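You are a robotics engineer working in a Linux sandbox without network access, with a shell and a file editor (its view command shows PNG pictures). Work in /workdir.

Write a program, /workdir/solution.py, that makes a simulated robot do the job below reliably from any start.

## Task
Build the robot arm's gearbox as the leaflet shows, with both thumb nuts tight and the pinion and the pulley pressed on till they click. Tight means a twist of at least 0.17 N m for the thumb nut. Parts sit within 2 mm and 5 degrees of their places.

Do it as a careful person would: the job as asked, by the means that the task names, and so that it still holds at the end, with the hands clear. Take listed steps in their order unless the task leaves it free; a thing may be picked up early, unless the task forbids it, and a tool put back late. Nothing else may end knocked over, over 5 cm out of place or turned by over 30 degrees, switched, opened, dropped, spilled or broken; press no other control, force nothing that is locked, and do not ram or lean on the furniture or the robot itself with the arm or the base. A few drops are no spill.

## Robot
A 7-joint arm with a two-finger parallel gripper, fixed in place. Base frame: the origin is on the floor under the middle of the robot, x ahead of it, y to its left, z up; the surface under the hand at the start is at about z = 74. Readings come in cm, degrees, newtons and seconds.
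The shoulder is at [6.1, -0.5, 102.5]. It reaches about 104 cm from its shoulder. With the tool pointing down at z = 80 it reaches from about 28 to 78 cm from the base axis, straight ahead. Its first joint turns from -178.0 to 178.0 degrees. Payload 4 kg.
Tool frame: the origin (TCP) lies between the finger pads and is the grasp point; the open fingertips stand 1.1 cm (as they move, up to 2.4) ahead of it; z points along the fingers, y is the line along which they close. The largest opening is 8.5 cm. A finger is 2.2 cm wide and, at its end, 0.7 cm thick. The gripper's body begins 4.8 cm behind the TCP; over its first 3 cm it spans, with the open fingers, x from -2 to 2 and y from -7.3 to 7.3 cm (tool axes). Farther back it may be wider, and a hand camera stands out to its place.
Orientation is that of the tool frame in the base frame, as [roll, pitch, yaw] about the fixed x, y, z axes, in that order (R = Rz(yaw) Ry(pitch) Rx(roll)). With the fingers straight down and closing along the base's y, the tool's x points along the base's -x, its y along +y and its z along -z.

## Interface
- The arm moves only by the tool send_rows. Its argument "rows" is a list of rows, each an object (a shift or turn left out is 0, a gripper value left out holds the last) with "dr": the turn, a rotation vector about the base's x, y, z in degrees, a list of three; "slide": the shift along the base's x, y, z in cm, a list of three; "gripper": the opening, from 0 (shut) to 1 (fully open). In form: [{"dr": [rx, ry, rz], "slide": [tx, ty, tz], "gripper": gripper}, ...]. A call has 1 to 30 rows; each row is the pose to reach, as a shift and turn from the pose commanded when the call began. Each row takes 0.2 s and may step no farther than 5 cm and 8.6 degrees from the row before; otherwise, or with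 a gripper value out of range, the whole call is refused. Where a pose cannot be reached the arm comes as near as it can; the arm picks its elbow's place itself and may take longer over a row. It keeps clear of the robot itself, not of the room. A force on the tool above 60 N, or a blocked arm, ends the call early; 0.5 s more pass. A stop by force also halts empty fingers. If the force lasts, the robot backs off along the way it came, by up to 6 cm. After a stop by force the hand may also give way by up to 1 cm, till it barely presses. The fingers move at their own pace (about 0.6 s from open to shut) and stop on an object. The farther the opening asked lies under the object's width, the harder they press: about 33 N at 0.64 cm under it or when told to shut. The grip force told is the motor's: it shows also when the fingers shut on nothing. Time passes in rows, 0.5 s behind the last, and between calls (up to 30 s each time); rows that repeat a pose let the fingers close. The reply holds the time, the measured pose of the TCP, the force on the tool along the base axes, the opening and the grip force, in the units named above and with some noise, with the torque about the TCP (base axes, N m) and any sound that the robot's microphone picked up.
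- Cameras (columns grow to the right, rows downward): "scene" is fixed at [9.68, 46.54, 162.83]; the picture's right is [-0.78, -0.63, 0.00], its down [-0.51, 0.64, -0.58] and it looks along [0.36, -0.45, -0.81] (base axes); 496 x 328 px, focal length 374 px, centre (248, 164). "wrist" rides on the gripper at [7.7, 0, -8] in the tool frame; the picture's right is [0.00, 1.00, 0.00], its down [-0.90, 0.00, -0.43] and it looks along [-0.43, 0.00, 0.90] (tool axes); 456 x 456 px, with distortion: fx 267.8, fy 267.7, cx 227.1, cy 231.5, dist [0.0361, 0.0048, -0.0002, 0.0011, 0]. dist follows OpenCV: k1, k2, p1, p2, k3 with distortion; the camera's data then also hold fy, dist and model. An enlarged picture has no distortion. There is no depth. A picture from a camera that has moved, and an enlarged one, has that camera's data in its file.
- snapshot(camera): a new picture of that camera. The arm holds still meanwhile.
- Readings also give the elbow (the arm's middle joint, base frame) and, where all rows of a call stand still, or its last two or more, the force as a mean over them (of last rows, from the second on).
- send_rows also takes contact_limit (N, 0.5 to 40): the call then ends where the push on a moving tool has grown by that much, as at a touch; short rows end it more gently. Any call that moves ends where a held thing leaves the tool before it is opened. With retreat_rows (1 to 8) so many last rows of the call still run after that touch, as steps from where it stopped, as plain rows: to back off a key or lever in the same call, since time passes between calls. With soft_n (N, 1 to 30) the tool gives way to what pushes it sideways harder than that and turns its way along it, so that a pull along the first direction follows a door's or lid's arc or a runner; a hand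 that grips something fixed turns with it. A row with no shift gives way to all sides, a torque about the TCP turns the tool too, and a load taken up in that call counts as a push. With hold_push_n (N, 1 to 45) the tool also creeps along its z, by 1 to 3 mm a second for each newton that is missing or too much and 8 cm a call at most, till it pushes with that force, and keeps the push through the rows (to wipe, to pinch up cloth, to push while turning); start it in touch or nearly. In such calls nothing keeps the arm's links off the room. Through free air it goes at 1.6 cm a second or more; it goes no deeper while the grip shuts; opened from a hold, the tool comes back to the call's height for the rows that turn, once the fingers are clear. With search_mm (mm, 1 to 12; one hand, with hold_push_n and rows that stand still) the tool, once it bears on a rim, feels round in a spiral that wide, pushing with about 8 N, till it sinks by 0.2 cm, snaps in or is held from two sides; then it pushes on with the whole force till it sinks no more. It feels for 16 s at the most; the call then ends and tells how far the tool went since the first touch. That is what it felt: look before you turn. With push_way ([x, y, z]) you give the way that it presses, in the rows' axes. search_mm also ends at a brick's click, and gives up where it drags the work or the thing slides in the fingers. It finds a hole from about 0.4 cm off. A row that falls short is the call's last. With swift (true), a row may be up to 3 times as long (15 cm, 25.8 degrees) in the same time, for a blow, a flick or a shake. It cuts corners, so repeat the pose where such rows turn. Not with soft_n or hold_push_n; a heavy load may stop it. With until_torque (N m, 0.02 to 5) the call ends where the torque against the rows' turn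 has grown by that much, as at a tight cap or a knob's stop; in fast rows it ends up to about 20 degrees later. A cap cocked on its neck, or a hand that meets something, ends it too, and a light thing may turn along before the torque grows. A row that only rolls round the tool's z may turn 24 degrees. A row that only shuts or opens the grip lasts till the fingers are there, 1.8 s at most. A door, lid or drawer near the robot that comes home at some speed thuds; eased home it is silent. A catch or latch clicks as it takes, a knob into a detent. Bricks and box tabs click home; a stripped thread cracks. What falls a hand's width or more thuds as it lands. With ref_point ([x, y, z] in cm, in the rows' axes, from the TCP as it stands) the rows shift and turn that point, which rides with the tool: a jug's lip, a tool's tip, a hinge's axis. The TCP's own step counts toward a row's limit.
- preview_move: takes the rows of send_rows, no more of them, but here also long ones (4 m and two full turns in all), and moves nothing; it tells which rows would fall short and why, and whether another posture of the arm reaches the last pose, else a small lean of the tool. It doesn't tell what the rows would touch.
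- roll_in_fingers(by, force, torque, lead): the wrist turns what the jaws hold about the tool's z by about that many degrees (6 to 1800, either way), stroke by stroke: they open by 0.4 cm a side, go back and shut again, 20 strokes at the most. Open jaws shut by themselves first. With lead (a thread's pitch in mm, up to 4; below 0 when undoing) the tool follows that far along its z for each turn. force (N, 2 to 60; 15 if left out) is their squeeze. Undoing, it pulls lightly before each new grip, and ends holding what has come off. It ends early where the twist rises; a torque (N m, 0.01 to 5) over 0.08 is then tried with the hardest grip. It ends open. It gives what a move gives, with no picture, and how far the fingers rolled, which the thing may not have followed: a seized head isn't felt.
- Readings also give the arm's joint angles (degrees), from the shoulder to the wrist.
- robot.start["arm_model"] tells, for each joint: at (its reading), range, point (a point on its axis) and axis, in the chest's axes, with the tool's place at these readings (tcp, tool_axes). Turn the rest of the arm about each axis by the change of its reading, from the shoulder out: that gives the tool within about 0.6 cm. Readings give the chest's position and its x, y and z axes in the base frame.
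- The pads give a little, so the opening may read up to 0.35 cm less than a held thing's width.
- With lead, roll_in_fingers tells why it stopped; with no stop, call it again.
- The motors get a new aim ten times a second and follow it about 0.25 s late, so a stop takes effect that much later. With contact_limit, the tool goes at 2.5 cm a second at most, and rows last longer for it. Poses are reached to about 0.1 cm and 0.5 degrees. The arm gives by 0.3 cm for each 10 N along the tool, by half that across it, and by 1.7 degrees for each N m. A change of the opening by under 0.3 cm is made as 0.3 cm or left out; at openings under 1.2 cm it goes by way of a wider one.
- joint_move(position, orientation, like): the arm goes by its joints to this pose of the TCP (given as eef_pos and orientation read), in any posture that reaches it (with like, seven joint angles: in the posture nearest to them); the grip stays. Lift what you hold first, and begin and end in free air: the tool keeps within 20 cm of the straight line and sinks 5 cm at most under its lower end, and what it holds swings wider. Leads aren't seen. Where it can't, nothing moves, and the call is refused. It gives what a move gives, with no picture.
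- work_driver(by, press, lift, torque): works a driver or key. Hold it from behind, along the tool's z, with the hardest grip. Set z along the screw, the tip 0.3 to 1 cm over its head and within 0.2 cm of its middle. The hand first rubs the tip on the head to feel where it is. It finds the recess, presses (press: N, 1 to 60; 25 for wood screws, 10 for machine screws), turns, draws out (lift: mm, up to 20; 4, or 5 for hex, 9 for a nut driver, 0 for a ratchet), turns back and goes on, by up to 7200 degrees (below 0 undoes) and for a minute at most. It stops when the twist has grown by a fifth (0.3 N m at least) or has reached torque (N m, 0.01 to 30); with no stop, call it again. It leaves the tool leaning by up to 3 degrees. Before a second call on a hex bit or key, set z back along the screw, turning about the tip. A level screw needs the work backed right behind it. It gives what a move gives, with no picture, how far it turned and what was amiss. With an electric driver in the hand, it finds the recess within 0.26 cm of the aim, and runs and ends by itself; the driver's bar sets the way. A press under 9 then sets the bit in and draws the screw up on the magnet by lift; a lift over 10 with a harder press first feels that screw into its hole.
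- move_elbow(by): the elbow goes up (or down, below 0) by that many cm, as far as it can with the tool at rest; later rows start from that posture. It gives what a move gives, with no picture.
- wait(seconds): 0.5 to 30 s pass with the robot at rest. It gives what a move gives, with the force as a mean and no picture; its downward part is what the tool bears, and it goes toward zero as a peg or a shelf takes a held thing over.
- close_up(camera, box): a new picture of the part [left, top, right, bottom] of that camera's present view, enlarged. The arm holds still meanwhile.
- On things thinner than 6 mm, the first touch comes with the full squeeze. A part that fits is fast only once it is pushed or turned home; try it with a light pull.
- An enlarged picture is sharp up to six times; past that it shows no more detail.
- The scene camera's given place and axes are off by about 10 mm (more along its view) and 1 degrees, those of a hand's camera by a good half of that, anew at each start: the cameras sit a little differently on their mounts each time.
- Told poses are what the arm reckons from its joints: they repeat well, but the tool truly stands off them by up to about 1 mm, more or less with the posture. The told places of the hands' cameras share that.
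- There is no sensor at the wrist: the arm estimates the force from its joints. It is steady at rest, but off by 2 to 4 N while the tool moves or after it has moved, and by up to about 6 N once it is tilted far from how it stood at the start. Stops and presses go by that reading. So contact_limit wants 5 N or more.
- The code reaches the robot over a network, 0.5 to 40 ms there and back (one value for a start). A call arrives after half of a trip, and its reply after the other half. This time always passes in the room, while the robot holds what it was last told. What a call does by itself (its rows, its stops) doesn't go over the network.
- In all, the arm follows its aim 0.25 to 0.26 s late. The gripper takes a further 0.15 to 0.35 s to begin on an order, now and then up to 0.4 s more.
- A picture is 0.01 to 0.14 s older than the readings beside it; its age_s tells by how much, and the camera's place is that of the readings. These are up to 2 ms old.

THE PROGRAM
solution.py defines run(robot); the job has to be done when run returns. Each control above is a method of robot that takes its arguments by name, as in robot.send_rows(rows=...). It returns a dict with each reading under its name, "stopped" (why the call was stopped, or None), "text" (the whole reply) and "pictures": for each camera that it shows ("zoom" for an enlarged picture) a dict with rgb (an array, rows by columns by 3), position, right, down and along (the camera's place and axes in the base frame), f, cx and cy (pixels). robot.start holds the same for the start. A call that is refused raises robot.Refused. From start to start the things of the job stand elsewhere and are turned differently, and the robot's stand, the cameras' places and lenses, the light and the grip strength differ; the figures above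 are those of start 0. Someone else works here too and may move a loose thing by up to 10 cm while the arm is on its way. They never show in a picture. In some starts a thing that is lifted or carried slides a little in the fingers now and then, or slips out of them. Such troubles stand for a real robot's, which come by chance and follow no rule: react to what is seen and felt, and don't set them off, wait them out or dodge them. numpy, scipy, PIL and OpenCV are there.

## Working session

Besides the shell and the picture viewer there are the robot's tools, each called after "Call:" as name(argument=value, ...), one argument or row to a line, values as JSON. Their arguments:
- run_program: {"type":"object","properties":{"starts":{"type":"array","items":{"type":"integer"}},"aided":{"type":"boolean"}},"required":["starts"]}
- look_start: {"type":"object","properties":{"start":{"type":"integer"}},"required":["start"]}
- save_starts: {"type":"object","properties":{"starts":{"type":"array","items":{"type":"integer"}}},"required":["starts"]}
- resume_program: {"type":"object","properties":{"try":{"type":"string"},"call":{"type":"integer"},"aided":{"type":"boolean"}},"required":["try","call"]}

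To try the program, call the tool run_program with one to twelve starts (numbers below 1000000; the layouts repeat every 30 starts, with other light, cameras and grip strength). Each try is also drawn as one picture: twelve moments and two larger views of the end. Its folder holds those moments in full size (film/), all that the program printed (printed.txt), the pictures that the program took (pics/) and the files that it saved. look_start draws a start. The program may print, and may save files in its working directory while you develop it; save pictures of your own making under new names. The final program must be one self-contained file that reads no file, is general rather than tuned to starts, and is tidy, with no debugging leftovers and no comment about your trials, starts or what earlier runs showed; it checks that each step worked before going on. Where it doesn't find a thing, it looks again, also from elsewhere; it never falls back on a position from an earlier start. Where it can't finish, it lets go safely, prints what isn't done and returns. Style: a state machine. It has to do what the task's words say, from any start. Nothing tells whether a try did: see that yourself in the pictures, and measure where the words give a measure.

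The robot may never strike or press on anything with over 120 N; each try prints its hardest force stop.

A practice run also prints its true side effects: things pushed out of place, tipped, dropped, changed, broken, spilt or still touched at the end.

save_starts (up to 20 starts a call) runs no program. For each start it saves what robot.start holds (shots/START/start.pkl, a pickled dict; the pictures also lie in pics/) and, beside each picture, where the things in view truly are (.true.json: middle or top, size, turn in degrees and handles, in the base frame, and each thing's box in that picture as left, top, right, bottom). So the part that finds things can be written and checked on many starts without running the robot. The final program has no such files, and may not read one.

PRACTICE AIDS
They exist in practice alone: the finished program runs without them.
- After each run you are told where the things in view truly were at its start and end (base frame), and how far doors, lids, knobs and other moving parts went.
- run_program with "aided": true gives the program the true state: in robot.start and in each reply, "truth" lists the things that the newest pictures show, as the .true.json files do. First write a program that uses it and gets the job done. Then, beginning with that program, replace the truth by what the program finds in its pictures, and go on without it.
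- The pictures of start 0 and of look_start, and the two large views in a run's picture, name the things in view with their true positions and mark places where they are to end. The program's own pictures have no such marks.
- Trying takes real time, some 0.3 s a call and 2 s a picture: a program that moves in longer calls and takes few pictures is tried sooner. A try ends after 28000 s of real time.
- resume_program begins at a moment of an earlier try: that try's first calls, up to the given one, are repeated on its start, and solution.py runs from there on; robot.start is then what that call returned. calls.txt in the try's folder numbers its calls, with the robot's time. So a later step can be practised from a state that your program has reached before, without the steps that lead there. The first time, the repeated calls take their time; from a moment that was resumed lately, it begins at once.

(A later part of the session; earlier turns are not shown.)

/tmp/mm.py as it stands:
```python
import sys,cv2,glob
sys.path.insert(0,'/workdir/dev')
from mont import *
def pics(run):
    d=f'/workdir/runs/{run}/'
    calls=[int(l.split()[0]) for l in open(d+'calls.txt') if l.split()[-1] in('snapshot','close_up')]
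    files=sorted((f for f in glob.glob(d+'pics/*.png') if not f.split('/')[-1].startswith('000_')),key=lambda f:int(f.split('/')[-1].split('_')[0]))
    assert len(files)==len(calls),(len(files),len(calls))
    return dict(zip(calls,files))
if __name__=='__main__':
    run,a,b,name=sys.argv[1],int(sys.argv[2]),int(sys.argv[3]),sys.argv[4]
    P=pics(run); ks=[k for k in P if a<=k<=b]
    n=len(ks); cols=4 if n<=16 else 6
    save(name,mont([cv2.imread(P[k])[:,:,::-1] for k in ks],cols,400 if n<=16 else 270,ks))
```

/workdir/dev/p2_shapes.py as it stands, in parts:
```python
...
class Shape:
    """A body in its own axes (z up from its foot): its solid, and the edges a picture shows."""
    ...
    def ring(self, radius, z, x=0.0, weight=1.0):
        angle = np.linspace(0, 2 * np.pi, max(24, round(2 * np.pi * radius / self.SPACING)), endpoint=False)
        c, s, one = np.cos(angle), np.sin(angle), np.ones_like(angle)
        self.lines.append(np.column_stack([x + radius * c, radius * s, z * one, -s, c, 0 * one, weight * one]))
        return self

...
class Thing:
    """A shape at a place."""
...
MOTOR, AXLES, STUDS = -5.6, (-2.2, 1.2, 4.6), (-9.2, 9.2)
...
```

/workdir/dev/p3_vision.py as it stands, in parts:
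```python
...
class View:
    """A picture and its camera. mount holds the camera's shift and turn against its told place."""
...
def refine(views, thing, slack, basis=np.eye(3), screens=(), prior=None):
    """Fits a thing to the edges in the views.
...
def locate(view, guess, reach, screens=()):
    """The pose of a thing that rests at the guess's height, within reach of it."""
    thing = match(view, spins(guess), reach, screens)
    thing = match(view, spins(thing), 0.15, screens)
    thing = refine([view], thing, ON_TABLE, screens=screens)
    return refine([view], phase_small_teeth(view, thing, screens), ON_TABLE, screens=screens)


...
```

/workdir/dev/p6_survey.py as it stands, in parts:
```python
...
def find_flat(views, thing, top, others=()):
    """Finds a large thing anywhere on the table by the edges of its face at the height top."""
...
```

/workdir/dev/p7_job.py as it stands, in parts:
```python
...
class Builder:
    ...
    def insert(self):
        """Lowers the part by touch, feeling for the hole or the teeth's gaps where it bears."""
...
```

```bash
cd /workdir/dev; cat p6_survey.py; sed -n '272,298p' p7_job.py
```

```text
# ---------------------------------------------------------------- finding things

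def paleness(views, sheet):
    """How much of the sheet's lower part is seen to be paler than wood, less how much is not."""
    points, votes = sheet.shape.cloud, 0.0
    points = sheet.world(points[(points[:, 1] < 0) & (points[:, 2] < 12)])
    for view in views:
        pixels = view.project(points)
        tones = view.sample(view.tone, pixels[None])[0]
        votes += (np.clip(0.3 - tones[:, 0] + tones[:, 2], -0.1, 0.1) * view.clear(pixels)).sum()
    return votes


def find_leaflet(views):
    """The leaning sheet, from print that two views share, as a list that may be empty."""
    sift, marks, points = cv2.SIFT_create(contrastThreshold=0.03), [], [np.zeros((0, 3))]
    for view in views:
        keys, codes = sift.detectAndCompute(cv2.cvtColor(view.rgb, cv2.COLOR_RGB2GRAY), np.uint8(~view.blind))
        if len(keys) > 2:
            marks.append((view.eye, view.rays([key.pt for key in keys]), codes))
    for (eye, rays, codes), (other_eye, other_rays, other_codes) in itertools.combinations(marks, 2):
        pairs = np.array([(a.queryIdx, a.trainIdx) for a, b in cv2.BFMatcher().knnMatch(codes, other_codes, k=2)
                          if a.distance < 0.85 * b.distance], int).reshape(-1, 2)
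        first, second = rays[pairs[:, 0]], other_rays[pairs[:, 1]]
        normals = np.cross(first, second)
        sines = np.linalg.norm(normals, axis=1) + 1e-9
        depths = (np.cross(other_eye - eye, second) * normals).sum(1) / sines ** 2
        good = (np.abs(normals @ (other_eye - eye)) < 0.3 * sines) & (sines > 0.15) & (depths > 10) & (depths < 90)
        points.append(eye + first[good] * depths[good, None])
    points = np.vstack(points)
    points = points[(points[:, 2] > TABLE + 1.5) & (points[:, 2] < TABLE + 32)]
    if len(points) < 15:
        return []
    trios = points[np.random.default_rng(0).integers(len(points), size=(3000, 3))]
    normals = unit(np.cross(trios[:, 1] - trios[:, 0], trios[:, 2] - trios[:, 0]) + 1e-9)
    members = np.abs(normals @ points.T - (normals * trios[:, 0]).sum(1)[:, None]) < 0.4
    members &= np.linalg.norm(points - trios[:, :1], axis=2) < 40
    members = members[(members.sum(1) * (np.abs(np.abs(normals[:, 2]) - 0.48) < 0.14)).argmax()]
    if members.sum() < 15:
        return []
    middle = points[members].mean(0)
    normal = np.linalg.svd(points[members] - middle, full_matrices=False)[2][2]
    normal *= np.sign(normal[2])
    across = unit(np.cross(UP, normal))
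    slope = np.cross(normal, across)
    sheet = Thing("leaflet", middle + slope * (TABLE - middle[2]) / slope[2], np.column_stack([across, -normal, slope]))
    sheet = max((sheet.moved(across * shift) for shift in np.arange(-18, 18, 0.5)),
                key=lambda guess: paleness(views, guess))
    note("leaflet", members.sum(), sheet.position, sheet.yaw, sheet.tilt, paleness(views, sheet))  # DBG
    return [sheet] if paleness(views, sheet) > 0 else []


def find_flat(views, thing, top, others=()):
    """Finds a large thing anywhere on the table by the edges of its face at the height top."""
    scale, corner = 5.0, np.array([15.0, -65.0, TABLE + top])
    grid = corner + np.mgrid[:450, :750].T @ np.eye(3)[:2] / scale
    total, count = np.zeros((*grid.shape[:2], 2), np.float32), np.zeros(grid.shape[:2], np.float32)
    for view in views:
        pixels = view.project(grid)
        clear = view.clear(pixels, others)
        total += edge_grain(view.sample(view.tone, pixels), clear) * clear[..., None]
        count += clear
    grain = total / np.maximum(count, 1)[..., None]
    lines = thing.shape.edges(np.array([0, 0, 200.0]))
    lines, found = lines[np.abs(lines[:, 2] - top) < 0.55], []
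    for yaw in range(0, 360, 3):
        spin = turn(UP * yaw)
        drawing, origin = stencil((lines[:, :3] @ spin.T)[:, :2] * scale, (lines[:, 3:6] @ spin.T)[:, :2], lines[:, 6])
        _, score, _, spot = cv2.minMaxLoc(cv2.matchTemplate(grain, drawing, cv2.TM_CCORR))
        place = at_height(corner[:2] + (spot - origin) / scale, TABLE)
        found.append(Thing(thing.kind, place, spin, score, thing.shape))
    best = max(found, key=lambda guess: guess.score)
    note(thing.kind, "template", best.score, np.median([f.score for f in found]))  # DBG
    fitted = refine([view for view in views if view.shows(view.project(best.middle))], best, (1, 1, 0, 0, 0, 3))
    fitted.score = (fitted.score + best.score) / 2
    return fitted


def find_moved(views, gearbox, others):
    """Finds the gearbox anywhere on the table, by the outline of its uppermost plate."""
    bridged = any(piece.kind == "bridge" for piece in gearbox.pieces())
    side, top = (2.4, PLATE + 4.7) if bridged else (3.2, PLATE)
    deck = Thing("deck", np.zeros(3), shape=Shape().slab((-10.4, -side, top - 1), (10.4, side, top)))
    deck, fits = find_flat(views, deck, top, others), []
    for flip in (0, 180):
        box = Thing("frame", at_height(deck.position, gearbox.position[2]), turn(UP * (deck.yaw + flip)),
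                    shape=gearbox.shape)
        fits += [refine(views, match(view, [box], 1.5), (1, 1, 0, 0, 0, 3)) for view in views]
    note("moved", [round(float(box.score), 2) for box in fits])  # DBG
    return max(fits, key=lambda box: box.score)


def find_spots(view, known):
    """Places on the table where something stands out from the wood, and how wide it is."""
    ground = np.log(cv2.medianBlur(view.rgb, 61).astype(np.float32) + 20)
    change = view.tone - ground
    shade = change.mean(2)
    strength = np.hypot(np.linalg.norm(change - shade[..., None], axis=2) / 0.11, shade / 0.42)
    odd = (strength > 1) & ~view.blind & ~view.cover(known, 3)
    odd = cv2.morphologyEx(np.uint8(odd), cv2.MORPH_CLOSE, disc(1))
    count, labels, stats, _ = cv2.connectedComponentsWithStats(odd)
    spots = []
    for k in range(1, count):
        pixels = np.argwhere(labels == k)[:, ::-1]
        weights = strength[pixels[:, 1], pixels[:, 0]] ** 3
        pixel = weights @ pixels / weights.sum()
        if stats[k, 4] >= 10 and view.rays(pixel)[2] < -0.55:
            point = view.meet(pixel, (TABLE + 1) * UP)
            if 24 < point[0] < 102 and -60 < point[1] < 85:
                spots.append((point, math.sqrt(stats[k, 4]) / view.scale(point), np.cbrt(weights.max())))
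    return spots


# Each part's colour (log red over green, log blue over green), and how well its edges fit at best.
LOOKS = {
    "pinion": (1.05, 0.0, 0.45), "double gear": (-0.8, -0.55, 0.4), "output gear": (0.5, -0.95, 0.4),
    "short spacer": (-0.32, 0.39, 0.78), "long spacer": (0.22, -1.1, 0.73), "pillar": (0.06, -0.12, 0.8),
    "thumb nut": (0.21, -0.6, 0.6), "bearing": (0.12, -0.22, 0.8), "pulley": (0.4, 0.7, 0.7),
    "axle": (0.2, -0.25, 0.62),
}


def edge_likeness(thing):
    return min(thing.score / (LOOKS[thing.kind][2] if thing.kind in LOOKS else 0.7), 1.15)


def likeness(view, thing):
    """About 1 where the picture shows the thing's edges and colour, 0 or less where it does not."""
    if thing.kind in ("bridge", "bearing", "axle") and thing.position[2] > TABLE + 0.2 or thing.kind == "bridge":
        return edge_likeness(thing)
    inside = cv2.erode(np.uint8(view.cover([thing])), disc(0.06 * view.scale(thing.middle))) > 0
    if not inside.any():
        return 0.0
    red, green, blue = np.median(view.tone[inside], 0)
    colour = LOOKS[thing.kind][:2]
    off = math.hypot(red - green - colour[0], blue - green - colour[1])
    return edge_likeness(thing) - max(off - 0.15 - 0.2 * math.hypot(*colour), 0) * 2


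def identify(view, point):
    """The part that stands near a point of the table, or None."""
    fits = [locate(view, Thing(kind, at_height(point, TABLE)), 1.8) for kind in LOOKS if kind != "axle"]
    merits = [likeness(view, thing) for thing in fits]
    note("identify", point, [(fits[k].kind, round(float(merits[k]), 2)) for k in np.argsort(merits)[:-3:-1]])  # DBG
    return fits[np.argmax(merits)] if max(merits) > 0.62 else None


# ---------------------------------------------------------------- parts that have fallen

# The colours of the parts that take a tinge from the table while they stand on it.
GREYS = {"axle": (0.02, -0.03), "pillar": (0.02, -0.04), "bearing": (0.04, -0.06), "bridge": (0.03, -0.08)}


def tint(tone, kind):
    """How well each pixel has the kind's colour, from 0 to 1."""
    red, green, blue = np.moveaxis(tone, -1, 0)
    colour = GREYS.get(kind) or 1.12 * np.array(LOOKS[kind][:2])
    off = np.hypot(red - green - colour[0], blue - green - colour[1]) / (0.16 + 0.36 * math.hypot(*colour))
    dark = np.clip((np.percentile(green, 70) - green) / 0.6, 0, 1) if kind == "pillar" else 1
    return np.float32(np.exp(-off ** 2) * dark)


def gleam(view, point):
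    """Where the view shows a narrow bright streak, as an axle has along its back, from 0 to 1."""
    scale = view.scale(point)
    streak = cv2.morphologyEx(view.tone.mean(2), cv2.MORPH_TOPHAT, disc(0.3 * scale))
    return cv2.dilate(np.clip(streak / 0.3 - 0.15, 0, 1), disc(0.2 * scale))


def silhouette(view, thing, radius):
    """A drawing round the thing's middle: its outline's grain, and its inside against its surroundings."""
    mask = np.zeros((2 * radius + 1,) * 2, np.uint8)
    for points in thing.hulls():
        pixels = np.int32(16 * (view.project(points) - view.project(thing.middle) + radius))
        cv2.fillConvexPoly(mask, cv2.convexHull(pixels), 1, shift=4)
    mask = np.float32(cv2.erode(mask, disc(1)) + mask) / 2
    gx, gy = (cv2.Sobel(cv2.GaussianBlur(mask, (0, 0), 0.5), cv2.CV_32F, k, 1 - k) for k in (1, 0))
    slope, around = np.hypot(gx, gy) + 1e-6, cv2.dilate(mask, disc(3)) - mask
    grain = np.dstack([gy * gy - gx * gx, -2 * gx * gy]) / slope[..., None] / slope.sum()
    return np.dstack([grain, mask / mask.sum() - around / around.sum()])


def line_drawing(view, thing, radius):
    """The same with all edges in place of the outline."""
    drawing, (points, tangents, weights) = silhouette(view, thing, radius), thing.edges(view.eye)
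    pixels, ways = view.outline(points, tangents)
    edges, (left, top) = stencil(np.clip(pixels - view.project(thing.middle) + radius, 0, 2 * radius), ways, weights)
    drawing *= np.float32([0, 0, 0.1 if thing.kind in GREYS else 0.4])
    drawing[top:top + edges.shape[0], left:left + edges.shape[1], :2] = edges
    return drawing


def match_in_space(views, guesses, reach, scale, draw, known):
    """Slides guesses with one middle through space; gives the one that fits all views best.

    The views are brought to scale pixels a cm, and what the known things explain is left out.
    """
    middle, kind, layers, best = guesses[0].middle, guesses[0].kind, [], None
    grid = np.stack(np.meshgrid(*[np.arange(-r, r + 1e-6, 1 / scale, np.float32) for r in reach]), -1)
    grid = grid[grid[..., 2] > TABLE + 0.2 - middle[2]] + middle
    taken = np.any([thing.shape.contains(thing.local(grid - 0.25 * UP)) for thing in known], 0)
    grid = grid if np.all(taken) or not known else grid[~taken]
    radius = math.ceil(1.15 * scale * guesses[0].shape.ball[1]) + 4
    for view in views:
        view = view.shrunk(max(view.scale(middle) / scale, 1))
        clues = np.dstack([view.grain(1), tint(view.tone, kind)])
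        if kind == "axle":
            clues[..., 2] *= 0.5 + gleam(view, middle)
        clues[view.cover([thing for thing in known if thing.kind == kind])] = 0
        for thing in known:
            pixels = view.project(thing.edges(view.eye, [other for other in known if other is not thing])[0])
            for column, row in pixels[view.shows(pixels, 1)].round().astype(int):
                clues[row - 1:row + 2, column - 1:column + 2, :2] = 0
        column, row = np.clip(view.project(grid).round().astype(int), 0, view.size - 1).T
        layers.append((view, np.pad(clues, [(radius, radius)] * 2 + [(0, 0)]), row * view.size[0] + column))
    for guess in guesses:
        scores = sum(cv2.matchTemplate(clues, draw(view, guess, radius), cv2.TM_CCORR).ravel()[cells]
                     for view, clues, cells in layers) / len(views)
        if best is None or scores.max() > best.score:
            best = guess.moved(grid[scores.argmax()] - middle)
            best.score = scores.max()
    return best


def find_fallen(views, kind, point, levels, known):
    """The part near a point, at rest on one of the levels or propped up anyhow, with its likeness as its score."""
    def posed(tilts, level=None):
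        step = {"axle": 6, "bridge": 4}.get(kind, 15)
        things = [Thing(kind, point - axes @ SHAPES[kind].ball[0], axes) for tilt in tilts
                  for yaw in (np.arange(0, 360, step) if tilt % 180 or kind == "bridge" else [0])
                  for axes in [turn(UP * yaw) @ turn([0, tilt, 0])]]
        return things if level is None else [thing.moved(UP * (level - thing.floor)) for thing in things]

    def mean_over(thing, measure):
        return np.mean(np.hstack([measure(view)[view.cover([thing])] for view in views] + [0]))

    def settle(guesses, reach, slack):
        guesses = [spin.moved(guess.middle - spin.middle) for guess in guesses for spin in spins(guess)]
        thing = match_in_space(views, guesses, reach, 10 if kind == "bridge" else 20, line_drawing, known)
        drawn, thing = thing.score, phase_small_teeth(views[0], thing, known)
        for _ in range(2):
            thing = refine(views, thing, slack, screens=known)
        shown, whole = (sum(len(thing.edges(view.eye, screens)[0]) for view in views) for screens in (known, ()))
        thing.score = (0.5 * drawn + thing.score) / (1.5 * LOOKS[kind][2] if kind in LOOKS else 1.0)
        thing.score *= min(2.5 * shown / whole, 1)
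        if kind != "axle":
            thing.score -= 1.6 * max(0.42 - mean_over(thing, lambda view: tint(view.tone, kind)), 0)
        elif thing.toppled:
            thing.score += 0.6 * min(mean_over(thing, lambda view: gleam(view, point)) - 0.3, 0.3)
        else:
            thing.score *= 1.15 if thing.floor < TABLE + 0.2 else 1.4
        return thing

    scale, wide = (4.0, 6) if kind == "bridge" else (np.clip(14 / SHAPES[kind].ball[1], 6.5, 10), 3)
    fits = []
    for level, tilt in itertools.product(levels, RESTS[kind]):
        guesses, reach = posed([tilt], level), (wide, wide, 0)
        if len(guesses) > 1:
            rough = match_in_space(views, guesses, reach, scale, silhouette, known)
            guesses, reach = [rough.moved(twist=UP * a, pivot=rough.middle) for a in range(-8, 9, 2)], (0.3, 0.3, 0)
        fits.append(settle(guesses, reach, (1, 1, 0.03, 0.3, 0.3, 10)))
    tilts = (0, 10, 20, 30) if kind == "bridge" else (0, 20, 45, 70, 90, 120, 140, 160)[:5 if kind in SYMMETRIC else 8]
    draw = line_drawing if kind == "bearing" else silhouette
    rough = match_in_space(views, posed(tilts), (wide, wide, 4.5), scale, draw, known)
    rough = match_in_space(views, [rough.moved(twist=rough.axes @ [a, b, 0], pivot=rough.middle)
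                                   for a in range(-12, 13, 4) for b in range(-12, 13, 4)],
                           (0.4, 0.4, 0.6), 2 * scale, draw, known)
    flips = [rough, rough.moved(twist=180 * rough.axes[:, 2], pivot=rough.middle)][:1 + (kind == "bridge")]
    fits.append(settle(flips, (0.3, 0.3, 0.4), (1, 1, 1, 8, 8, 10)))
    fits[-1].score *= 0.88
    note("fallen", kind, point, [(round(t.tilt), round(t.floor - TABLE, 1), round(float(t.score), 2)) for t in fits])  # DBG
    return max(fits, key=lambda thing: thing.score).foot_down()


def tinted_spots(view, kind, known):
    """Places where the view shows the kind's colour and no known thing explains it."""
    colour = tint(view.tone, kind)
    masks = [thing for thing in known if kind in GREYS or thing.kind in (kind, "leaflet", "frame")]
    return patches(view, kind, (colour - np.median(colour) > 0.3) & ~view.cover(masks, 2))


def changes(view, earlier):
    """A mask of where the view differs from an earlier one from the same lookout."""
    rays = view.rays(np.mgrid[:view.size[0], :view.size[1]].T)
    then = view.sample(earlier.tone, earlier.project(view.eye + (view.eye[2] - TABLE) * rays))
    then += np.median((view.tone - then)[~view.blind], 0)
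    return np.maximum(view.tone - cv2.dilate(then, disc(1)), cv2.erode(then, disc(1)) - view.tone).max(2) > 0.2


def changed_spots(view, earlier, kind, known):
    """Places where the view has changed and no known thing, there or gone, explains it."""
    masks = [thing for thing in known if thing.kind not in ("leaflet", "unknown")]
    return patches(view, kind, changes(view, earlier) & ~view.cover(masks, 4))


def patches(view, kind, odd):
    """The places of the few patches of a mask that come nearest to the kind's size."""
    odd = cv2.morphologyEx(np.uint8(odd & ~view.blind), cv2.MORPH_CLOSE, disc(1))
    _, _, stats, pixels = cv2.connectedComponentsWithStats(odd)
    usual, spots = {"axle": 4.5, "bridge": 90.0}.get(kind, 3 * RADII[kind] ** 2), []
    for area, pixel in zip(stats[1:, 4], pixels[1:]):
        if view.rays(pixel)[2] < -0.55:
            point = view.meet(pixel, (TABLE + 1) * UP)
            misfit = abs(math.log(area / view.scale(point) ** 2 / usual))
            if misfit < 1.7 and 20 < apart(point, SHOULDER) < 92:
                spots.append((misfit, point))
    return [point for _, point in sorted(spots, key=lambda spot: spot[0])[:3]]

    def see_load(self, screens=()):
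        """Fits the held part in a picture, for it may have slid. Gives it and the fingers."""
        view = self.eyes.zoom(self.held().middle, self.span + 1)
        hand = self.eyes.hand(view, self.arm.width)
        screens, level = [hand, *screens], hand_axes(self.arm.yaw)
        expected = self.load.carried_by(hand)
        sunk = match(view, [expected.moved(-UP * depth) for depth in np.arange(-0.8, 1.6, 0.08)], 0.02, screens)
        held, sunk = (refine([view], guess, SINKING, level, screens) for guess in (expected, sunk))
        note("load", self.load.position, self.load.score, "firm", held.position - expected.position, held.score,  # DBG
             "sunk", sunk.position - expected.position, sunk.score)  # DBG
        if sunk.score > 1.12 * held.score:
            held = sunk
        if held.score < 0.72 * self.load.score:
            pads = hand.world([0, 0, tip_reach(self.arm.width) - 0.5])
            askew = match(view, [guess.moved(-UP * depth, hand.axes[:, 1] * pitch, pads)
                                 for guess in (expected, held) for depth in (-0.4, 0, 0.4, 0.8)
                                 for pitch in range(-24, 25, 4)], 0.6, screens)
            for _ in range(2):
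                askew = refine([view], askew, (1, 0.3, 0.1, 0.5, 8, 10), level, screens)
            note("askew", askew.position - expected.position, askew.tilt, askew.score)  # DBG
            if askew.score > 1.2 * held.score:
                held = askew
        if np.linalg.norm(held.position - expected.position) > 0.15: note("SLID", held.position, truth_of(self))  # DBG
        sketch("held", view, [held], screens)  # DBG
        self.load = held.relative_to(hand)
        return held, hand
```

```bash
cd /workdir/dev; cat dbg.py; cat x10.py; cat tl.py; cat ed.py; sed -n '1,200p' p0_base.py
```

```text
# ---- DBG
import os, time, traceback
np.set_printoptions(precision=2, suppress=True, linewidth=200)
_LOG = open('log.txt', 'w') if not globals().get('OFFLINE') else None
_CALLS = [0]
TRUTH = {}
def note(*a):
    s = ' '.join(('%.2f' % x) if isinstance(x, (float, np.floating)) else str(x) for x in a)
    if _LOG: _LOG.write('[%d] %s\n' % (_CALLS[0], s)); _LOG.flush()
    else: print(s)
def sketch(tag, view, things, screens=()):
    if not _LOG: return
    im = np.clip(255 * (view.rgb / 255.) ** 0.8, 0, 255).astype(np.uint8).copy()
    for t in things:
        if t is None: continue
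        for u in view.project(t.edges(view.eye, screens)[0]):
            if abs(u).max() < 3000: cv2.circle(im, (int(round(u[0])), int(round(u[1]))), 1, (255, 0, 255), -1)
    cv2.imwrite('s%03d_%s.jpg' % (_CALLS[0], tag.replace(' ', '_')), im[:, :, ::-1])
class Spy:
    def __init__(self, robot):
        self._r = robot; self.start = robot.start; self.Refused = robot.Refused; self._truth(robot.start)
        self._f = open('replies.txt', 'w')
    def _truth(self, r):
        self.truth = r.get('truth') or []
        for t in self.truth: TRUTH[(t['name'], tuple(t['centre']))] = t
    def __getattr__(self, name):
        f = getattr(self._r, name)
        def call(**k):
            _CALLS[0] += 1
            r = f(**k); self._truth(r)
            short = {a: (b if a != 'rows' else (len(b), {c: np.round(d, 2).tolist() for c, d in b[-1].items()})) for a, b in k.items()}
            lines = [l for l in r['text'].split('\n') if not l.startswith(('chest', 'elbow'))]
            self._f.write('[%d] %s %s\n    %s\n' % (_CALLS[0], name, short, ' | '.join(lines))); self._f.flush()
            return r
        return call
KIND = {'motor pinion': 'pinion', 'steel axle': 'axle', 'ball bearing': 'bearing', 'belt pulley': 'pulley', 'gearbox frame': 'frame', 'gearbox bridge': 'bridge', 'axle rack': 'rack'}
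def tell(tag, arm):
    t = arm.reply['text']; extra = [l for l in t.split('\n') if not l.startswith(('clock','eef','orient','force','mean','moment','width','finger_f','joint','elbow','chest'))]
    note(tag, arm.position, 'F', arm.force, 'M', arm.reply['moment'], 'w', arm.width, extra)
def truth_of(job):
    if not job.step: return ''
    out = []
    for t in job.robot.truth:
        if KIND.get(t['name'], t['name']) == job.step.kind:
            c = np.array(t['centre'])
            out.append((t['centre'], t['tilt']) + ((job.gearbox.local(c).round(1).tolist(),) if job.gearbox is not None and apart(c, job.gearbox.position) < 13 else ()))
    return 'T ' + str(out)
def dump_exam(job, views, kind, point, levels, known):
    import pickle
    T = [t for t in job.robot.truth if KIND.get(t['name'], t['name']) == kind]
    vs = [dict(png=cv2.imencode('.png', v.rgb)[1], f=v.focal[0], fy=v.focal[1], cx=v.centre[0], cy=v.centre[1], dist=v.dist, position=v.eye,
               right=v.axes[:, 0], down=v.axes[:, 1], along=v.axes[:, 2]) for v in views]
    pickle.dump((vs, kind, point, levels, [(t.kind, t.position, t.axes) for t in known], T), open('e%03d.pkl' % _CALLS[0], 'wb'))

def nut_truth(job):
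    T = job.robot.snapshot(camera='wrist').get('truth') or []
    note('nut truth', [(t['yaw'], t['centre']) for t in T if t['name'] == 'thumb nut' and apart(t['centre'], job.arm.position) < 1],
         [t['yaw'] for t in T if t['name'] in ('gearbox frame', 'gearbox bridge')])

# ---- experiment: parts are leant against the leaflet and have to be got back
class Test(Builder):
    index = 0; phase = 0
    @property
    def step(self):
        if not hasattr(self, 'plan'):
            self.rng = np.random.default_rng(int(abs(self.robot.start['eef_pos'][0]) * 100) + SEED)
            by = {s.name: s for s in STEPS}
            self.plan = [by[n] for n in NAMES]
        return self.plan[self.index] if self.index < len(self.plan) else None
    def where(self, near):
        T = [t for t in self.robot.snapshot(camera='scene')['truth'] + self.robot.snapshot(camera='wrist')['truth'] if KIND.get(t['name'], t['name']) == self.step.kind]
        return min(T, key=lambda t: apart(t['centre'], near)) if T else None
    def sabotage(self):
        arm, room, rng, kind = self.arm, self.room, self.rng, self.step.kind
        sheet = room.having('leaflet')[0]
        out = unit(at_height(sheet.axes[:, 1], 0)); yaw0 = bearing_of(out)
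        others = room.obstacles([sheet]); points = np.vstack(self.load.hulls())
        for tries in range(300):
            foot = sheet.world([rng.uniform(-18, 18), 0, 0])
            if min(np.hypot(*(others[:, :2] - (foot - k * out)[:2]).T).min() for k in (1, 3, 5)) < 3.3: continue
            yaw, lean = yaw0, rng.choice([36, 40] if tries < 100 else [32, 36])
            axes = hand_axes(yaw, lean)
            height = max(0.15 - tips_over_floor(tip_reach(self.width) * UP, points, lean), 0)
            position = foot - 3 * out + height * UP - at_height(axes @ self.load.middle, (points @ axes[2]).min())
            gap = -sheet.local(position + points @ axes.T)[:, 1].max() / 0.866
            position = position + out * (gap - 0.9)
            if posture(position + 0.9 * out, axes) is None or room.clearance(others, [hand_body(self.width + 1.4)], position, axes) < 0.4: continue
            if self.reach((position, yaw, lean), None, 2.0): break
        else: return False
        arm.line(position, axes, step=0.3, contact_limit=8)
        arm.line(position + 0.55 * out, step=0.1, contact_limit=7)
        spot = self.held().middle
        self.let_go(); self.robot.wait(seconds=2)
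        arm.rise(8)
        t = self.where(spot); note('PUT', spot, t and (t['centre'], t['tilt'], t['yaw']))
        self.missed_at = spot - rng.choice([12, 24]) * out + rng.uniform(-6, 6) * np.cross(UP, out)
        return True
    def onward(self):
        self.index += 1; self.phase = 0; self.setbacks = 0; self.finds = []; self.missed_at = None
        return self.fetch if self.step else self.withdraw
    def fetch(self):
        global TILTED
        part = self.room.having(self.step.kind)
        TILTED = self.phase == 0
        if TILTED and part and not self.room.grasps(part[0]): TILTED = False
        return Builder.fetch(self)
    def aim(self):
        global TILTED
        TILTED = False
        if self.phase == 0:
            if upright_lean(self.load) > -12:
                self.tries = getattr(self, 'tries', 0) + 1
                if self.tries % 3: return self.set_down
            self.phase = 1; self.tries = 0
            if self.sabotage(): self.setbacks = 0; raise Trouble('sabotage')
            note('NO SABOTAGE')
        if not self.fit_to_insert(): return self.set_down
        self.robot.snapshot(camera='scene'); note('RECOVERED', self.step.name, self.setbacks, truth_of(self))
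        Builder.set_down(self)
        return self.onward()
    def recover(self):
        state = Builder.recover(self)
        if self.setbacks > 4 and not self.load:
            self.robot.snapshot(camera='scene'); note('GAVEUP', self.step.name, truth_of(self)); return self.onward()
        return state
TILTED = False; _holds = standing_holds
def standing_holds(part):
    return (h for h in _holds(part) if not TILTED or h[3] == -22)
def run(robot):
    try: Test(Spy(robot)).run()
    except Exception: note(traceback.format_exc()); print('CRASH')
SEED = 1; NAMES = ['bearing', 'gear on axle 1', 'thumb nut 1', 'bearing']
import sys,glob,pickle,time,json; sys.path.insert(0,'/workdir/dev')
from mont import mont,save,picfile
OFFLINE=True
for _f in sorted(glob.glob('/workdir/dev/p[0-9]_*.py'))+['/workdir/dev/dbg.py']: exec(compile(open(_f).read(),_f,'exec'))
np.set_printoptions(precision=3,suppress=True,linewidth=200)
def draw(view,things,screens=(),g=0.75,up=1):
    im=np.clip(255*(view.rgb/255.)**g,0,255).astype(np.uint8).copy()
    if up!=1: im=cv2.resize(im,None,fx=up,fy=up,interpolation=cv2.INTER_CUBIC)
    for t in things:
        if t is None: continue
        for u in (view.project(t.edges(view.eye,screens)[0])+.5)*up-.5:
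            if abs(u).max()<3000: cv2.circle(im,(int(round(u[0])),int(round(u[1]))),1 if up==1 else 0,(255,0,255),-1)
    return im
def loadpic(run,n):
    f=picfile(run,n)
    p=json.load(open(f[:-4]+'.json')); p['rgb']=cv2.imread(f)[:,:,::-1].copy(); return p
def sub(f,a,b,n=1):
    s=open(f).read(); assert s.count(a)>=1,(f,a)
    if n==1: assert s.count(a)==1,(f,a,s.count(a))
    open(f,'w').write(s.replace(a,b))
def between(f,a,b,new):
    s=open(f).read(); assert s.count(a)==1,(f,a,s.count(a)); i=s.index(a); j=s.index(b,i) if b else len(s)
    open(f,'w').write(s[:i]+new+s[j:])
"""Builds the gearbox of the leaflet with the wrist camera and a parallel gripper.

Lengths are in cm, angles in degrees and forces in newtons, in the robot's base frame.
"""
import copy
import itertools
import math
import re
from dataclasses import dataclass, field
from functools import cached_property, lru_cache
from typing import NamedTuple

import cv2
import numpy as np
from scipy.optimize import least_squares
from scipy.spatial.transform import Rotation

TABLE = 74.0
UP = np.array([0.0, 0.0, 1.0])


class Trouble(Exception):
    """A step cannot be done."""


# ---------------------------------------------------------------- geometry

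def turn(vector):
    """The rotation matrix of a rotation vector."""
    return cv2.Rodrigues(np.radians(np.asarray(vector, float)))[0]


def turn_vector(matrix):
    return Rotation.from_matrix(matrix).as_rotvec(degrees=True)


def wrap(angle, period=360.0):
    return (angle + period / 2) % period - period / 2


def heading(angle):
    return np.array([math.cos(math.radians(angle)), math.sin(math.radians(angle)), 0.0])


def bearing_of(vector):
    return math.degrees(math.atan2(vector[1], vector[0]))


def at_height(point, z):
    return np.array([point[0], point[1], z], float)


def apart(a, b):
    """The distance of two points as seen from above."""
    return math.hypot(a[0] - b[0], a[1] - b[1])


def unit(vector):
    return vector / np.linalg.norm(vector, axis=-1, keepdims=True)


def hand_axes(yaw, lean=0.0):
    """Tool axes with the camera toward yaw and the fingers leaning that way, closing level."""
    along = heading(yaw)
    return np.column_stack([along, np.cross(-UP, along), -UP]) @ turn([0, lean, 0])
```

```bash
cd /workdir/dev; grep -n "^bridge" ../runs/0[34]*/printed.txt | cut -c1-150; sed -n '252,272p' p7_job.py; nproc
cat > b1.py <<'E'
from tl import *
import multiprocessing as mp
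sys.path.insert(0,'/tmp')
from mm import pics
RIM=Shape().ring(1.77, 0.9, AXLES[2]).ring(1.87, 1.0, AXLES[2], 0.6)
def note(*a): pass
def load(f):
    p=json.load(open(f[:-4]+'.json')); p['rgb']=cv2.imread(f)[:,:,::-1].copy(); return View(p,np.zeros(6))
def one(run):
    cv2.setNumThreads(1)
    P=pics(run); out=[]
    for k,f in P.items():
        if 'zoom' not in f: continue
        v=load(f)
        if v.focal[0]>420 or k<250: continue
        t=find_flat([v],Thing('bridge',np.zeros(3)),1.0)
        if t.score<0.4: continue
        t=refine([v],t,(1,1,1,0,0,3)); t=locate(v,t,0.5)
        r=refine([v],Thing('bridge',t.position,t.axes,shape=RIM),(0.05,0.05,0,0,0,0))
        out.append((run,k,round(t.score,2),round(r.score,2),t.position,t.axes,f))
    return out
if __name__=='__main__':
    runs=[d.split('/')[-1] for d in sorted(glob.glob('/workdir/runs/04[26]_*'))]
    with mp.Pool(4) as p: R=sum(p.map(one,runs,1),[])
    for r in R: print(r[:4],r[4])
    pickle.dump(R,open('/tmp/bridges.pkl','wb'))
E
timeout 550 python b1.py
```

```text
../runs/030_start48/printed.txt:1:bridge: the fingers could not get round the bridge
../runs/036_start72/printed.txt:1:bridge: the bridge is not where it was
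../runs/036_start72/printed.txt:2:bridge: stopped in row 21: the held thing left the tool; the commanded pose is now the measured one
../runs/046_start93/printed.txt:1:bridge: the fingers could not get round the bridge
../runs/046_start97/printed.txt:2:bridge: stopped in row 4: the held thing left the tool; the commanded pose is now the measured one
../runs/046_start97/printed.txt:3:bridge: the fingers could not get round the bridge
../runs/046_start98/printed.txt:3:bridge: the bridge met something on its way down
../runs/046_start98/printed.txt:4:bridge: the fingers could not get round the bridge
../runs/046_start98/printed.txt:5:bridge: the fingers could not get round the bridge
../runs/046_start98/printed.txt:6:bridge: the fingers missed the bridge
../runs/046_start98/printed.txt:7:bridge: the fingers missed the bridge
../runs/046_start98/printed.txt:8:bridge: stopped in row 5: the held thing left the tool; the commanded pose is now the measured one

    def take_stock(self, view, least=1.8):
        """Looks closely at all that stands out in a view from here and is not known yet."""
        room = self.room
        known = [thing for thing in room.things if thing.kind != "unknown"]
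        for point, width, strength in find_spots(view, known):
            if strength < least or not view.shows(view.project(point), 12):
                continue
            if any(apart(thing.middle, point) < RADII[thing.kind] + 0.8 for thing in room.having(*LOOKS)):
                continue
            close = self.eyes.zoom(point, 9.0) if width < 7 else None
            thing = identify(close, point) if close else None
            if close: sketch("spot", close, [thing])  # DBG
            if thing and any(apart(other.middle, thing.middle) < 1.0 for other in room.having(*LOOKS)):
                continue
            if not thing and strength > 2.5 and width > 1.2 and apart(point, SHOULDER) > 34:
                thing = Thing("unknown", at_height(point, TABLE), shape=Shape().drum(0.55 * width, 0, min(width, 12)))
            if thing:
                room.forget(*[other for other in room.having("unknown") if apart(other.position, thing.position) < 2.5])
                room.things.append(thing)

2
bridge template 0.60 0.29
bridge template 0.46 0.24
bridge template 0.26 0.19
bridge template 0.26 0.21
bridge template 0.51 0.27
bridge template 0.37 0.22
bridge template 0.25 0.18
bridge template 0.32 0.28
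bridge template 0.71 0.31
bridge template 0.60 0.26
bridge template 0.28 0.22
bridge template 0.35 0.29
bridge template 0.54 0.27
bridge template 0.39 0.20
bridge template 0.35 0.31
bridge template 0.32 0.27
bridge template 0.55 0.27
bridge template 0.41 0.22
bridge template 0.40 0.34
bridge template 0.28 0.23
bridge template 0.42 0.34
bridge template 0.61 0.28
bridge template 0.49 0.24
bridge template 0.24 0.18
bridge template 0.20 0.14
bridge template 0.26 0.22
bridge template 0.56 0.28
bridge template 0.42 0.23
bridge template 0.26 0.18
bridge template 0.28 0.21
bridge template 0.62 0.32
bridge template 0.47 0.27
bridge template 0.35 0.24
bridge template 0.34 0.16
bridge template 0.36 0.28
bridge template 0.53 0.28
bridge template 0.39 0.23
bridge template 0.30 0.24
bridge template 0.34 0.28
bridge template 0.63 0.31
bridge template 0.51 0.28
bridge template 0.27 0.18
bridge template 0.26 0.14
bridge template 0.32 0.19
bridge template 0.62 0.31
bridge template 0.56 0.28
bridge template 0.64 0.31
bridge template 0.58 0.28
bridge template 0.27 0.21
bridge template 0.27 0.22
bridge template 0.37 0.33
bridge template 0.51 0.28
bridge template 0.36 0.24
bridge template 0.36 0.24
bridge template 0.32 0.24
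bridge template 0.35 0.24
bridge template 0.40 0.23
bridge template 0.30 0.20
bridge template 0.38 0.24
bridge template 0.38 0.22
bridge template 0.35 0.20
bridge template 0.33 0.26
bridge template 0.37 0.29
bridge template 0.34 0.26
bridge template 0.33 0.27
bridge template 0.30 0.25
bridge template 0.32 0.27
bridge template 0.38 0.24
bridge template 0.38 0.23
bridge template 0.34 0.20
bridge template 0.38 0.24
bridge template 0.38 0.23
bridge template 0.35 0.20
bridge template 0.38 0.29
bridge template 0.43 0.30
bridge template 0.32 0.25
bridge template 0.42 0.27
bridge template 0.37 0.27
bridge template 0.38 0.26
bridge template 0.38 0.26
bridge template 0.38 0.22
bridge template 0.40 0.27
bridge template 0.44 0.26
bridge template 0.41 0.27
bridge template 0.31 0.25
bridge template 0.32 0.23
bridge template 0.35 0.20
bridge template 0.39 0.26
bridge template 0.38 0.20
bridge template 0.38 0.23
bridge template 0.34 0.20
bridge template 0.38 0.24
bridge template 0.38 0.23
bridge template 0.35 0.20
bridge template 0.32 0.24
bridge template 0.32 0.24
bridge template 0.32 0.24
bridge template 0.38 0.24
bridge template 0.38 0.22
bridge template 0.34 0.20
bridge template 0.38 0.23
bridge template 0.39 0.23
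bridge template 0.36 0.21
bridge template 0.35 0.29
bridge template 0.40 0.30
bridge template 0.30 0.22
bridge template 0.37 0.24
bridge template 0.38 0.23
bridge template 0.34 0.20
bridge template 0.38 0.24
bridge template 0.38 0.23
bridge template 0.34 0.20
bridge template 0.40 0.25
bridge template 0.30 0.22
bridge template 0.37 0.24
bridge template 0.34 0.26
bridge template 0.34 0.28
bridge template 0.33 0.28
bridge template 0.31 0.25
bridge template 0.30 0.15
bridge template 0.30 0.27
bridge template 0.37 0.20
bridge template 0.38 0.20
bridge template 0.35 0.20
bridge template 0.35 0.22
bridge template 0.38 0.21
bridge template 0.41 0.22
bridge template 0.38 0.20
bridge template 0.36 0.22
bridge template 0.37 0.19
bridge template 0.38 0.21
bridge template 0.37 0.19
bridge template 0.34 0.21
bridge template 0.27 0.16
bridge template 0.40 0.22
bridge template 0.38 0.18
bridge template 0.39 0.20
bridge template 0.36 0.20
bridge template 0.26 0.16
bridge template 0.34 0.24
bridge template 0.34 0.25
bridge template 0.29 0.26
bridge template 0.56 0.28
bridge template 0.40 0.23
bridge template 0.27 0.22
bridge template 0.28 0.20
bridge template 0.60 0.31
bridge template 0.45 0.24
bridge template 0.23 0.17
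bridge template 0.29 0.26
bridge template 0.67 0.29
bridge template 0.56 0.27
bridge template 0.28 0.24
bridge template 0.20 0.17
bridge template 0.30 0.23
bridge template 0.64 0.27
bridge template 0.51 0.22
bridge template 0.35 0.25
bridge template 0.66 0.29
bridge template 0.53 0.23
bridge template 0.28 0.20
bridge template 0.24 0.17
bridge template 0.29 0.22
bridge template 0.65 0.29
bridge template 0.56 0.26
bridge template 0.27 0.19
bridge template 0.25 0.21
bridge template 0.28 0.22
bridge template 0.66 0.30
bridge template 0.53 0.25
bridge template 0.29 0.22
bridge template 0.25 0.13
bridge template 0.30 0.22
('042_start80', 310, np.float64(0.62), np.float64(0.57)) [77.123 17.95  73.521]
('042_start81', 366, np.float64(0.82), np.float64(0.78)) [69.369 10.182 73.415]
('042_start82', 307, np.float64(0.36), np.float64(0.36)) [62.192 17.6   73.675]
('042_start83', 338, np.float64(0.37), np.float64(0.33)) [71.785 19.619 74.088]
('042_start85', 344, np.float64(0.34), np.float64(0.32)) [62.563 14.393 74.021]
('042_start87', 414, np.float64(0.73), np.float64(0.75)) [74.416 -2.315 74.531]
('042_start88', 343, np.float64(0.69), np.float64(0.59)) [75.191 -0.338 73.886]
('042_start88', 347, np.float64(0.73), np.float64(0.69)) [75.194 -0.315 73.876]
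('042_start89', 355, np.float64(0.66), np.float64(0.53)) [72.09  13.047 74.191]
('042_start89', 359, np.float64(0.7), np.float64(0.62)) [71.975 13.077 74.222]
('042_start90', 306, np.float64(0.77), np.float64(0.66)) [68.92   0.097 73.616]
('042_start90', 310, np.float64(0.38), np.float64(0.35)) [68.875 -0.198 73.751]
('042_start91', 320, np.float64(0.29), np.float64(0.27)) [68.841 -3.32  73.805]
('046_start100', 345, np.float64(0.71), np.float64(0.62)) [70.484  7.511 73.557]
('046_start101', 306, np.float64(0.8), np.float64(0.78)) [70.13   0.382 74.129]
('046_start101', 310, np.float64(0.78), np.float64(0.83)) [70.211  0.378 74.127]
('046_start102', 310, np.float64(0.75), np.float64(0.73)) [69.358 17.434 73.792]
('046_start102', 314, np.float64(0.74), np.float64(0.63)) [69.367 17.461 73.793]
('046_start102', 324, np.float64(0.75), np.float64(0.69)) [47.986 34.873 73.708]
('046_start102', 328, np.float64(0.76), np.float64(0.69)) [47.897 34.873 73.707]
('046_start111', 319, np.float64(0.41), np.float64(0.57)) [69.209 10.362 74.218]
('046_start92', 335, np.float64(0.74), np.float64(0.61)) [65.725 36.812 74.53 ]
('046_start93', 333, np.float64(0.74), np.float64(0.69)) [72.637 25.082 74.232]
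('046_start93', 336, np.float64(0.8), np.float64(0.73)) [73.075 25.767 74.247]
('046_start93', 338, np.float64(0.65), np.float64(0.62)) [72.224 25.806 74.159]
('046_start93', 341, np.float64(0.78), np.float64(0.75)) [72.286 25.256 74.251]
('046_start93', 345, np.float64(0.81), np.float64(0.82)) [72.27  25.263 74.248]
('046_start94', 423, np.float64(0.73), np.float64(0.59)) [72.596  6.354 74.331]
('046_start94', 428, np.float64(0.74), np.float64(0.72)) [72.623  6.411 74.304]
('046_start94', 438, np.float64(0.72), np.float64(0.77)) [52.45  29.621 74.047]
('046_start94', 442, np.float64(0.71), np.float64(0.85)) [52.473 29.539 74.095]
('046_start95', 327, np.float64(0.73), np.float64(0.67)) [71.807 14.882 73.95 ]
('046_start95', 331, np.float64(0.69), np.float64(0.82)) [71.777 14.766 73.896]
('046_start96', 321, np.float64(0.73), np.float64(0.64)) [66.473 18.078 73.679]
('046_start96', 325, np.float64(0.62), np.float64(0.68)) [66.535 18.205 73.729]
('046_start97', 329, np.float64(0.74), np.float64(0.64)) [68.532  3.01  73.966]
('046_start97', 333, np.float64(0.77), np.float64(0.77)) [68.539  3.052 74.02 ]
('046_start97', 340, np.float64(0.51), np.float64(0.05)) [72.868  2.608 74.155]
('046_start97', 342, np.float64(0.5), np.float64(0.07)) [71.8    2.703 73.989]
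('046_start97', 345, np.float64(0.51), np.float64(0.08)) [72.918  3.61  74.012]
('046_start97', 359, np.float64(0.59), np.float64(0.07)) [68.704  4.625 74.084]
('046_start97', 361, np.float64(0.58), np.float64(0.07)) [67.828  5.242 74.045]
('046_start97', 364, np.float64(0.58), np.float64(0.08)) [69.264  5.468 73.996]
('046_start97', 367, np.float64(0.54), np.float64(0.08)) [69.208  5.354 73.943]
('046_start99', 305, np.float64(0.65), np.float64(0.63)) [64.111 15.036 73.978]
('046_start99', 309, np.float64(0.63), np.float64(0.68)) [64.076 14.968 73.888]
```

```bash
cd /workdir/dev; md5sum ../solution.py final_v3.py; for f in p[0-9]_*.py; do cmp $f bak7/$f; done; grep -n "bridge" p[0-9]_*.py | cut -c1-175
```

```text
bc6e89c7e4a2ea5b18693e45b9fc9e29  ../solution.py
bc6e89c7e4a2ea5b18693e45b9fc9e29  final_v3.py
p2_shapes.py:236:        return self.tilt > (35 if self.kind == "bridge" else 8)
p2_shapes.py:261:def bridge_shape():
p2_shapes.py:293:    "bridge": bridge_shape(),
p2_shapes.py:315:    "pulley": (0, 90, 180), "bridge": (0,)}
p5_room.py:15:    "short spacer": (0.3, 1.4), "long spacer": (0.9, 1.4), "pillar": (1.7, 1.7), "bridge": (0.25, 4.8),
p5_room.py:22:    "pillar": (0.5, 3.2, 1.7, 12), "bridge": (0, 1.0, 4.8, 30), "thumb nut": (0.5, 1.4, 2.14, 20),
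p5_room.py:83:    pitch = {"bridge": 180, "pinion": 36, "double gear": 36}.get(part.kind, 10)
p5_room.py:224:        length, lying = load.axes[:, 0 if load.kind == "bridge" else 2], cost > 2 or load.kind == "bridge"
p6_survey.py:82:    bridged = any(piece.kind == "bridge" for piece in gearbox.pieces())
p6_survey.py:83:    side, top = (2.4, PLATE + 4.7) if bridged else (3.2, PLATE)
p6_survey.py:130:    if thing.kind in ("bridge", "bearing", "axle") and thing.position[2] > TABLE + 0.2 or thing.kind == "bridge":
p6_survey.py:152:GREYS = {"axle": (0.02, -0.03), "pillar": (0.02, -0.04), "bearing": (0.04, -0.06), "bridge": (0.03, -0.08)}
p6_survey.py:229:        step = {"axle": 6, "bridge": 4}.get(kind, 15)
p6_survey.py:231:                  for yaw in (np.arange(0, 360, step) if tilt % 180 or kind == "bridge" else [0])
p6_survey.py:240:        thing = match_in_space(views, guesses, reach, 10 if kind == "bridge" else 20, line_drawing, known)
p6_survey.py:255:    scale, wide = (4.0, 6) if kind == "bridge" else (np.clip(14 / SHAPES[kind].ball[1], 6.5, 10), 3)
p6_survey.py:263:    tilts = (0, 10, 20, 30) if kind == "bridge" else (0, 20, 45, 70, 90, 120, 140, 160)[:5 if kind in SYMMETRIC else 8]
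p6_survey.py:269:    flips = [rough, rough.moved(twist=180 * rough.axes[:, 2], pivot=rough.middle)][:1 + (kind == "bridge")]
p6_survey.py:301:    usual, spots = {"axle": 4.5, "bridge": 90.0}.get(kind, 3 * RADII[kind] ** 2), []
p7_job.py:36:    Step("bridge", "bridge", 0.0, PLATE + 3.7, "frame", STUD_TOP),
p7_job.py:49:LEDGES = {"frame": (PLATE,), "bridge": (1.0,), "rack": (1.8, RACK_FLOOR)}
p7_job.py:161:        return self.step.kind != "bridge" or abs(wrap(self.gearbox.yaw + yaw - azimuth(self.gearbox.position))) < 148
p7_job.py:210:            if kind in ("bridge", "axle"):
p7_job.py:238:        """Looks for the bridge and for the rack with its axles, as far as they are still wanted."""
p7_job.py:240:        for kind, top in (("bridge", 1.0), ("rack", 1.8)):
p7_job.py:243:            others = [thing for thing in room.having("frame", "leaflet", "bridge") if thing.kind != kind]
p7_job.py:487:        if step.kind == "bridge":
p7_job.py:496:        view = self.eyes.zoom(self.gearbox.world([x, 0, step.entry]), 12 if step.kind == "bridge" else 7)
p7_job.py:512:        elif step.kind == "bridge":
p7_job.py:522:        box = find_moved(views, self.gearbox, self.room.having("leaflet", "bridge"))
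```

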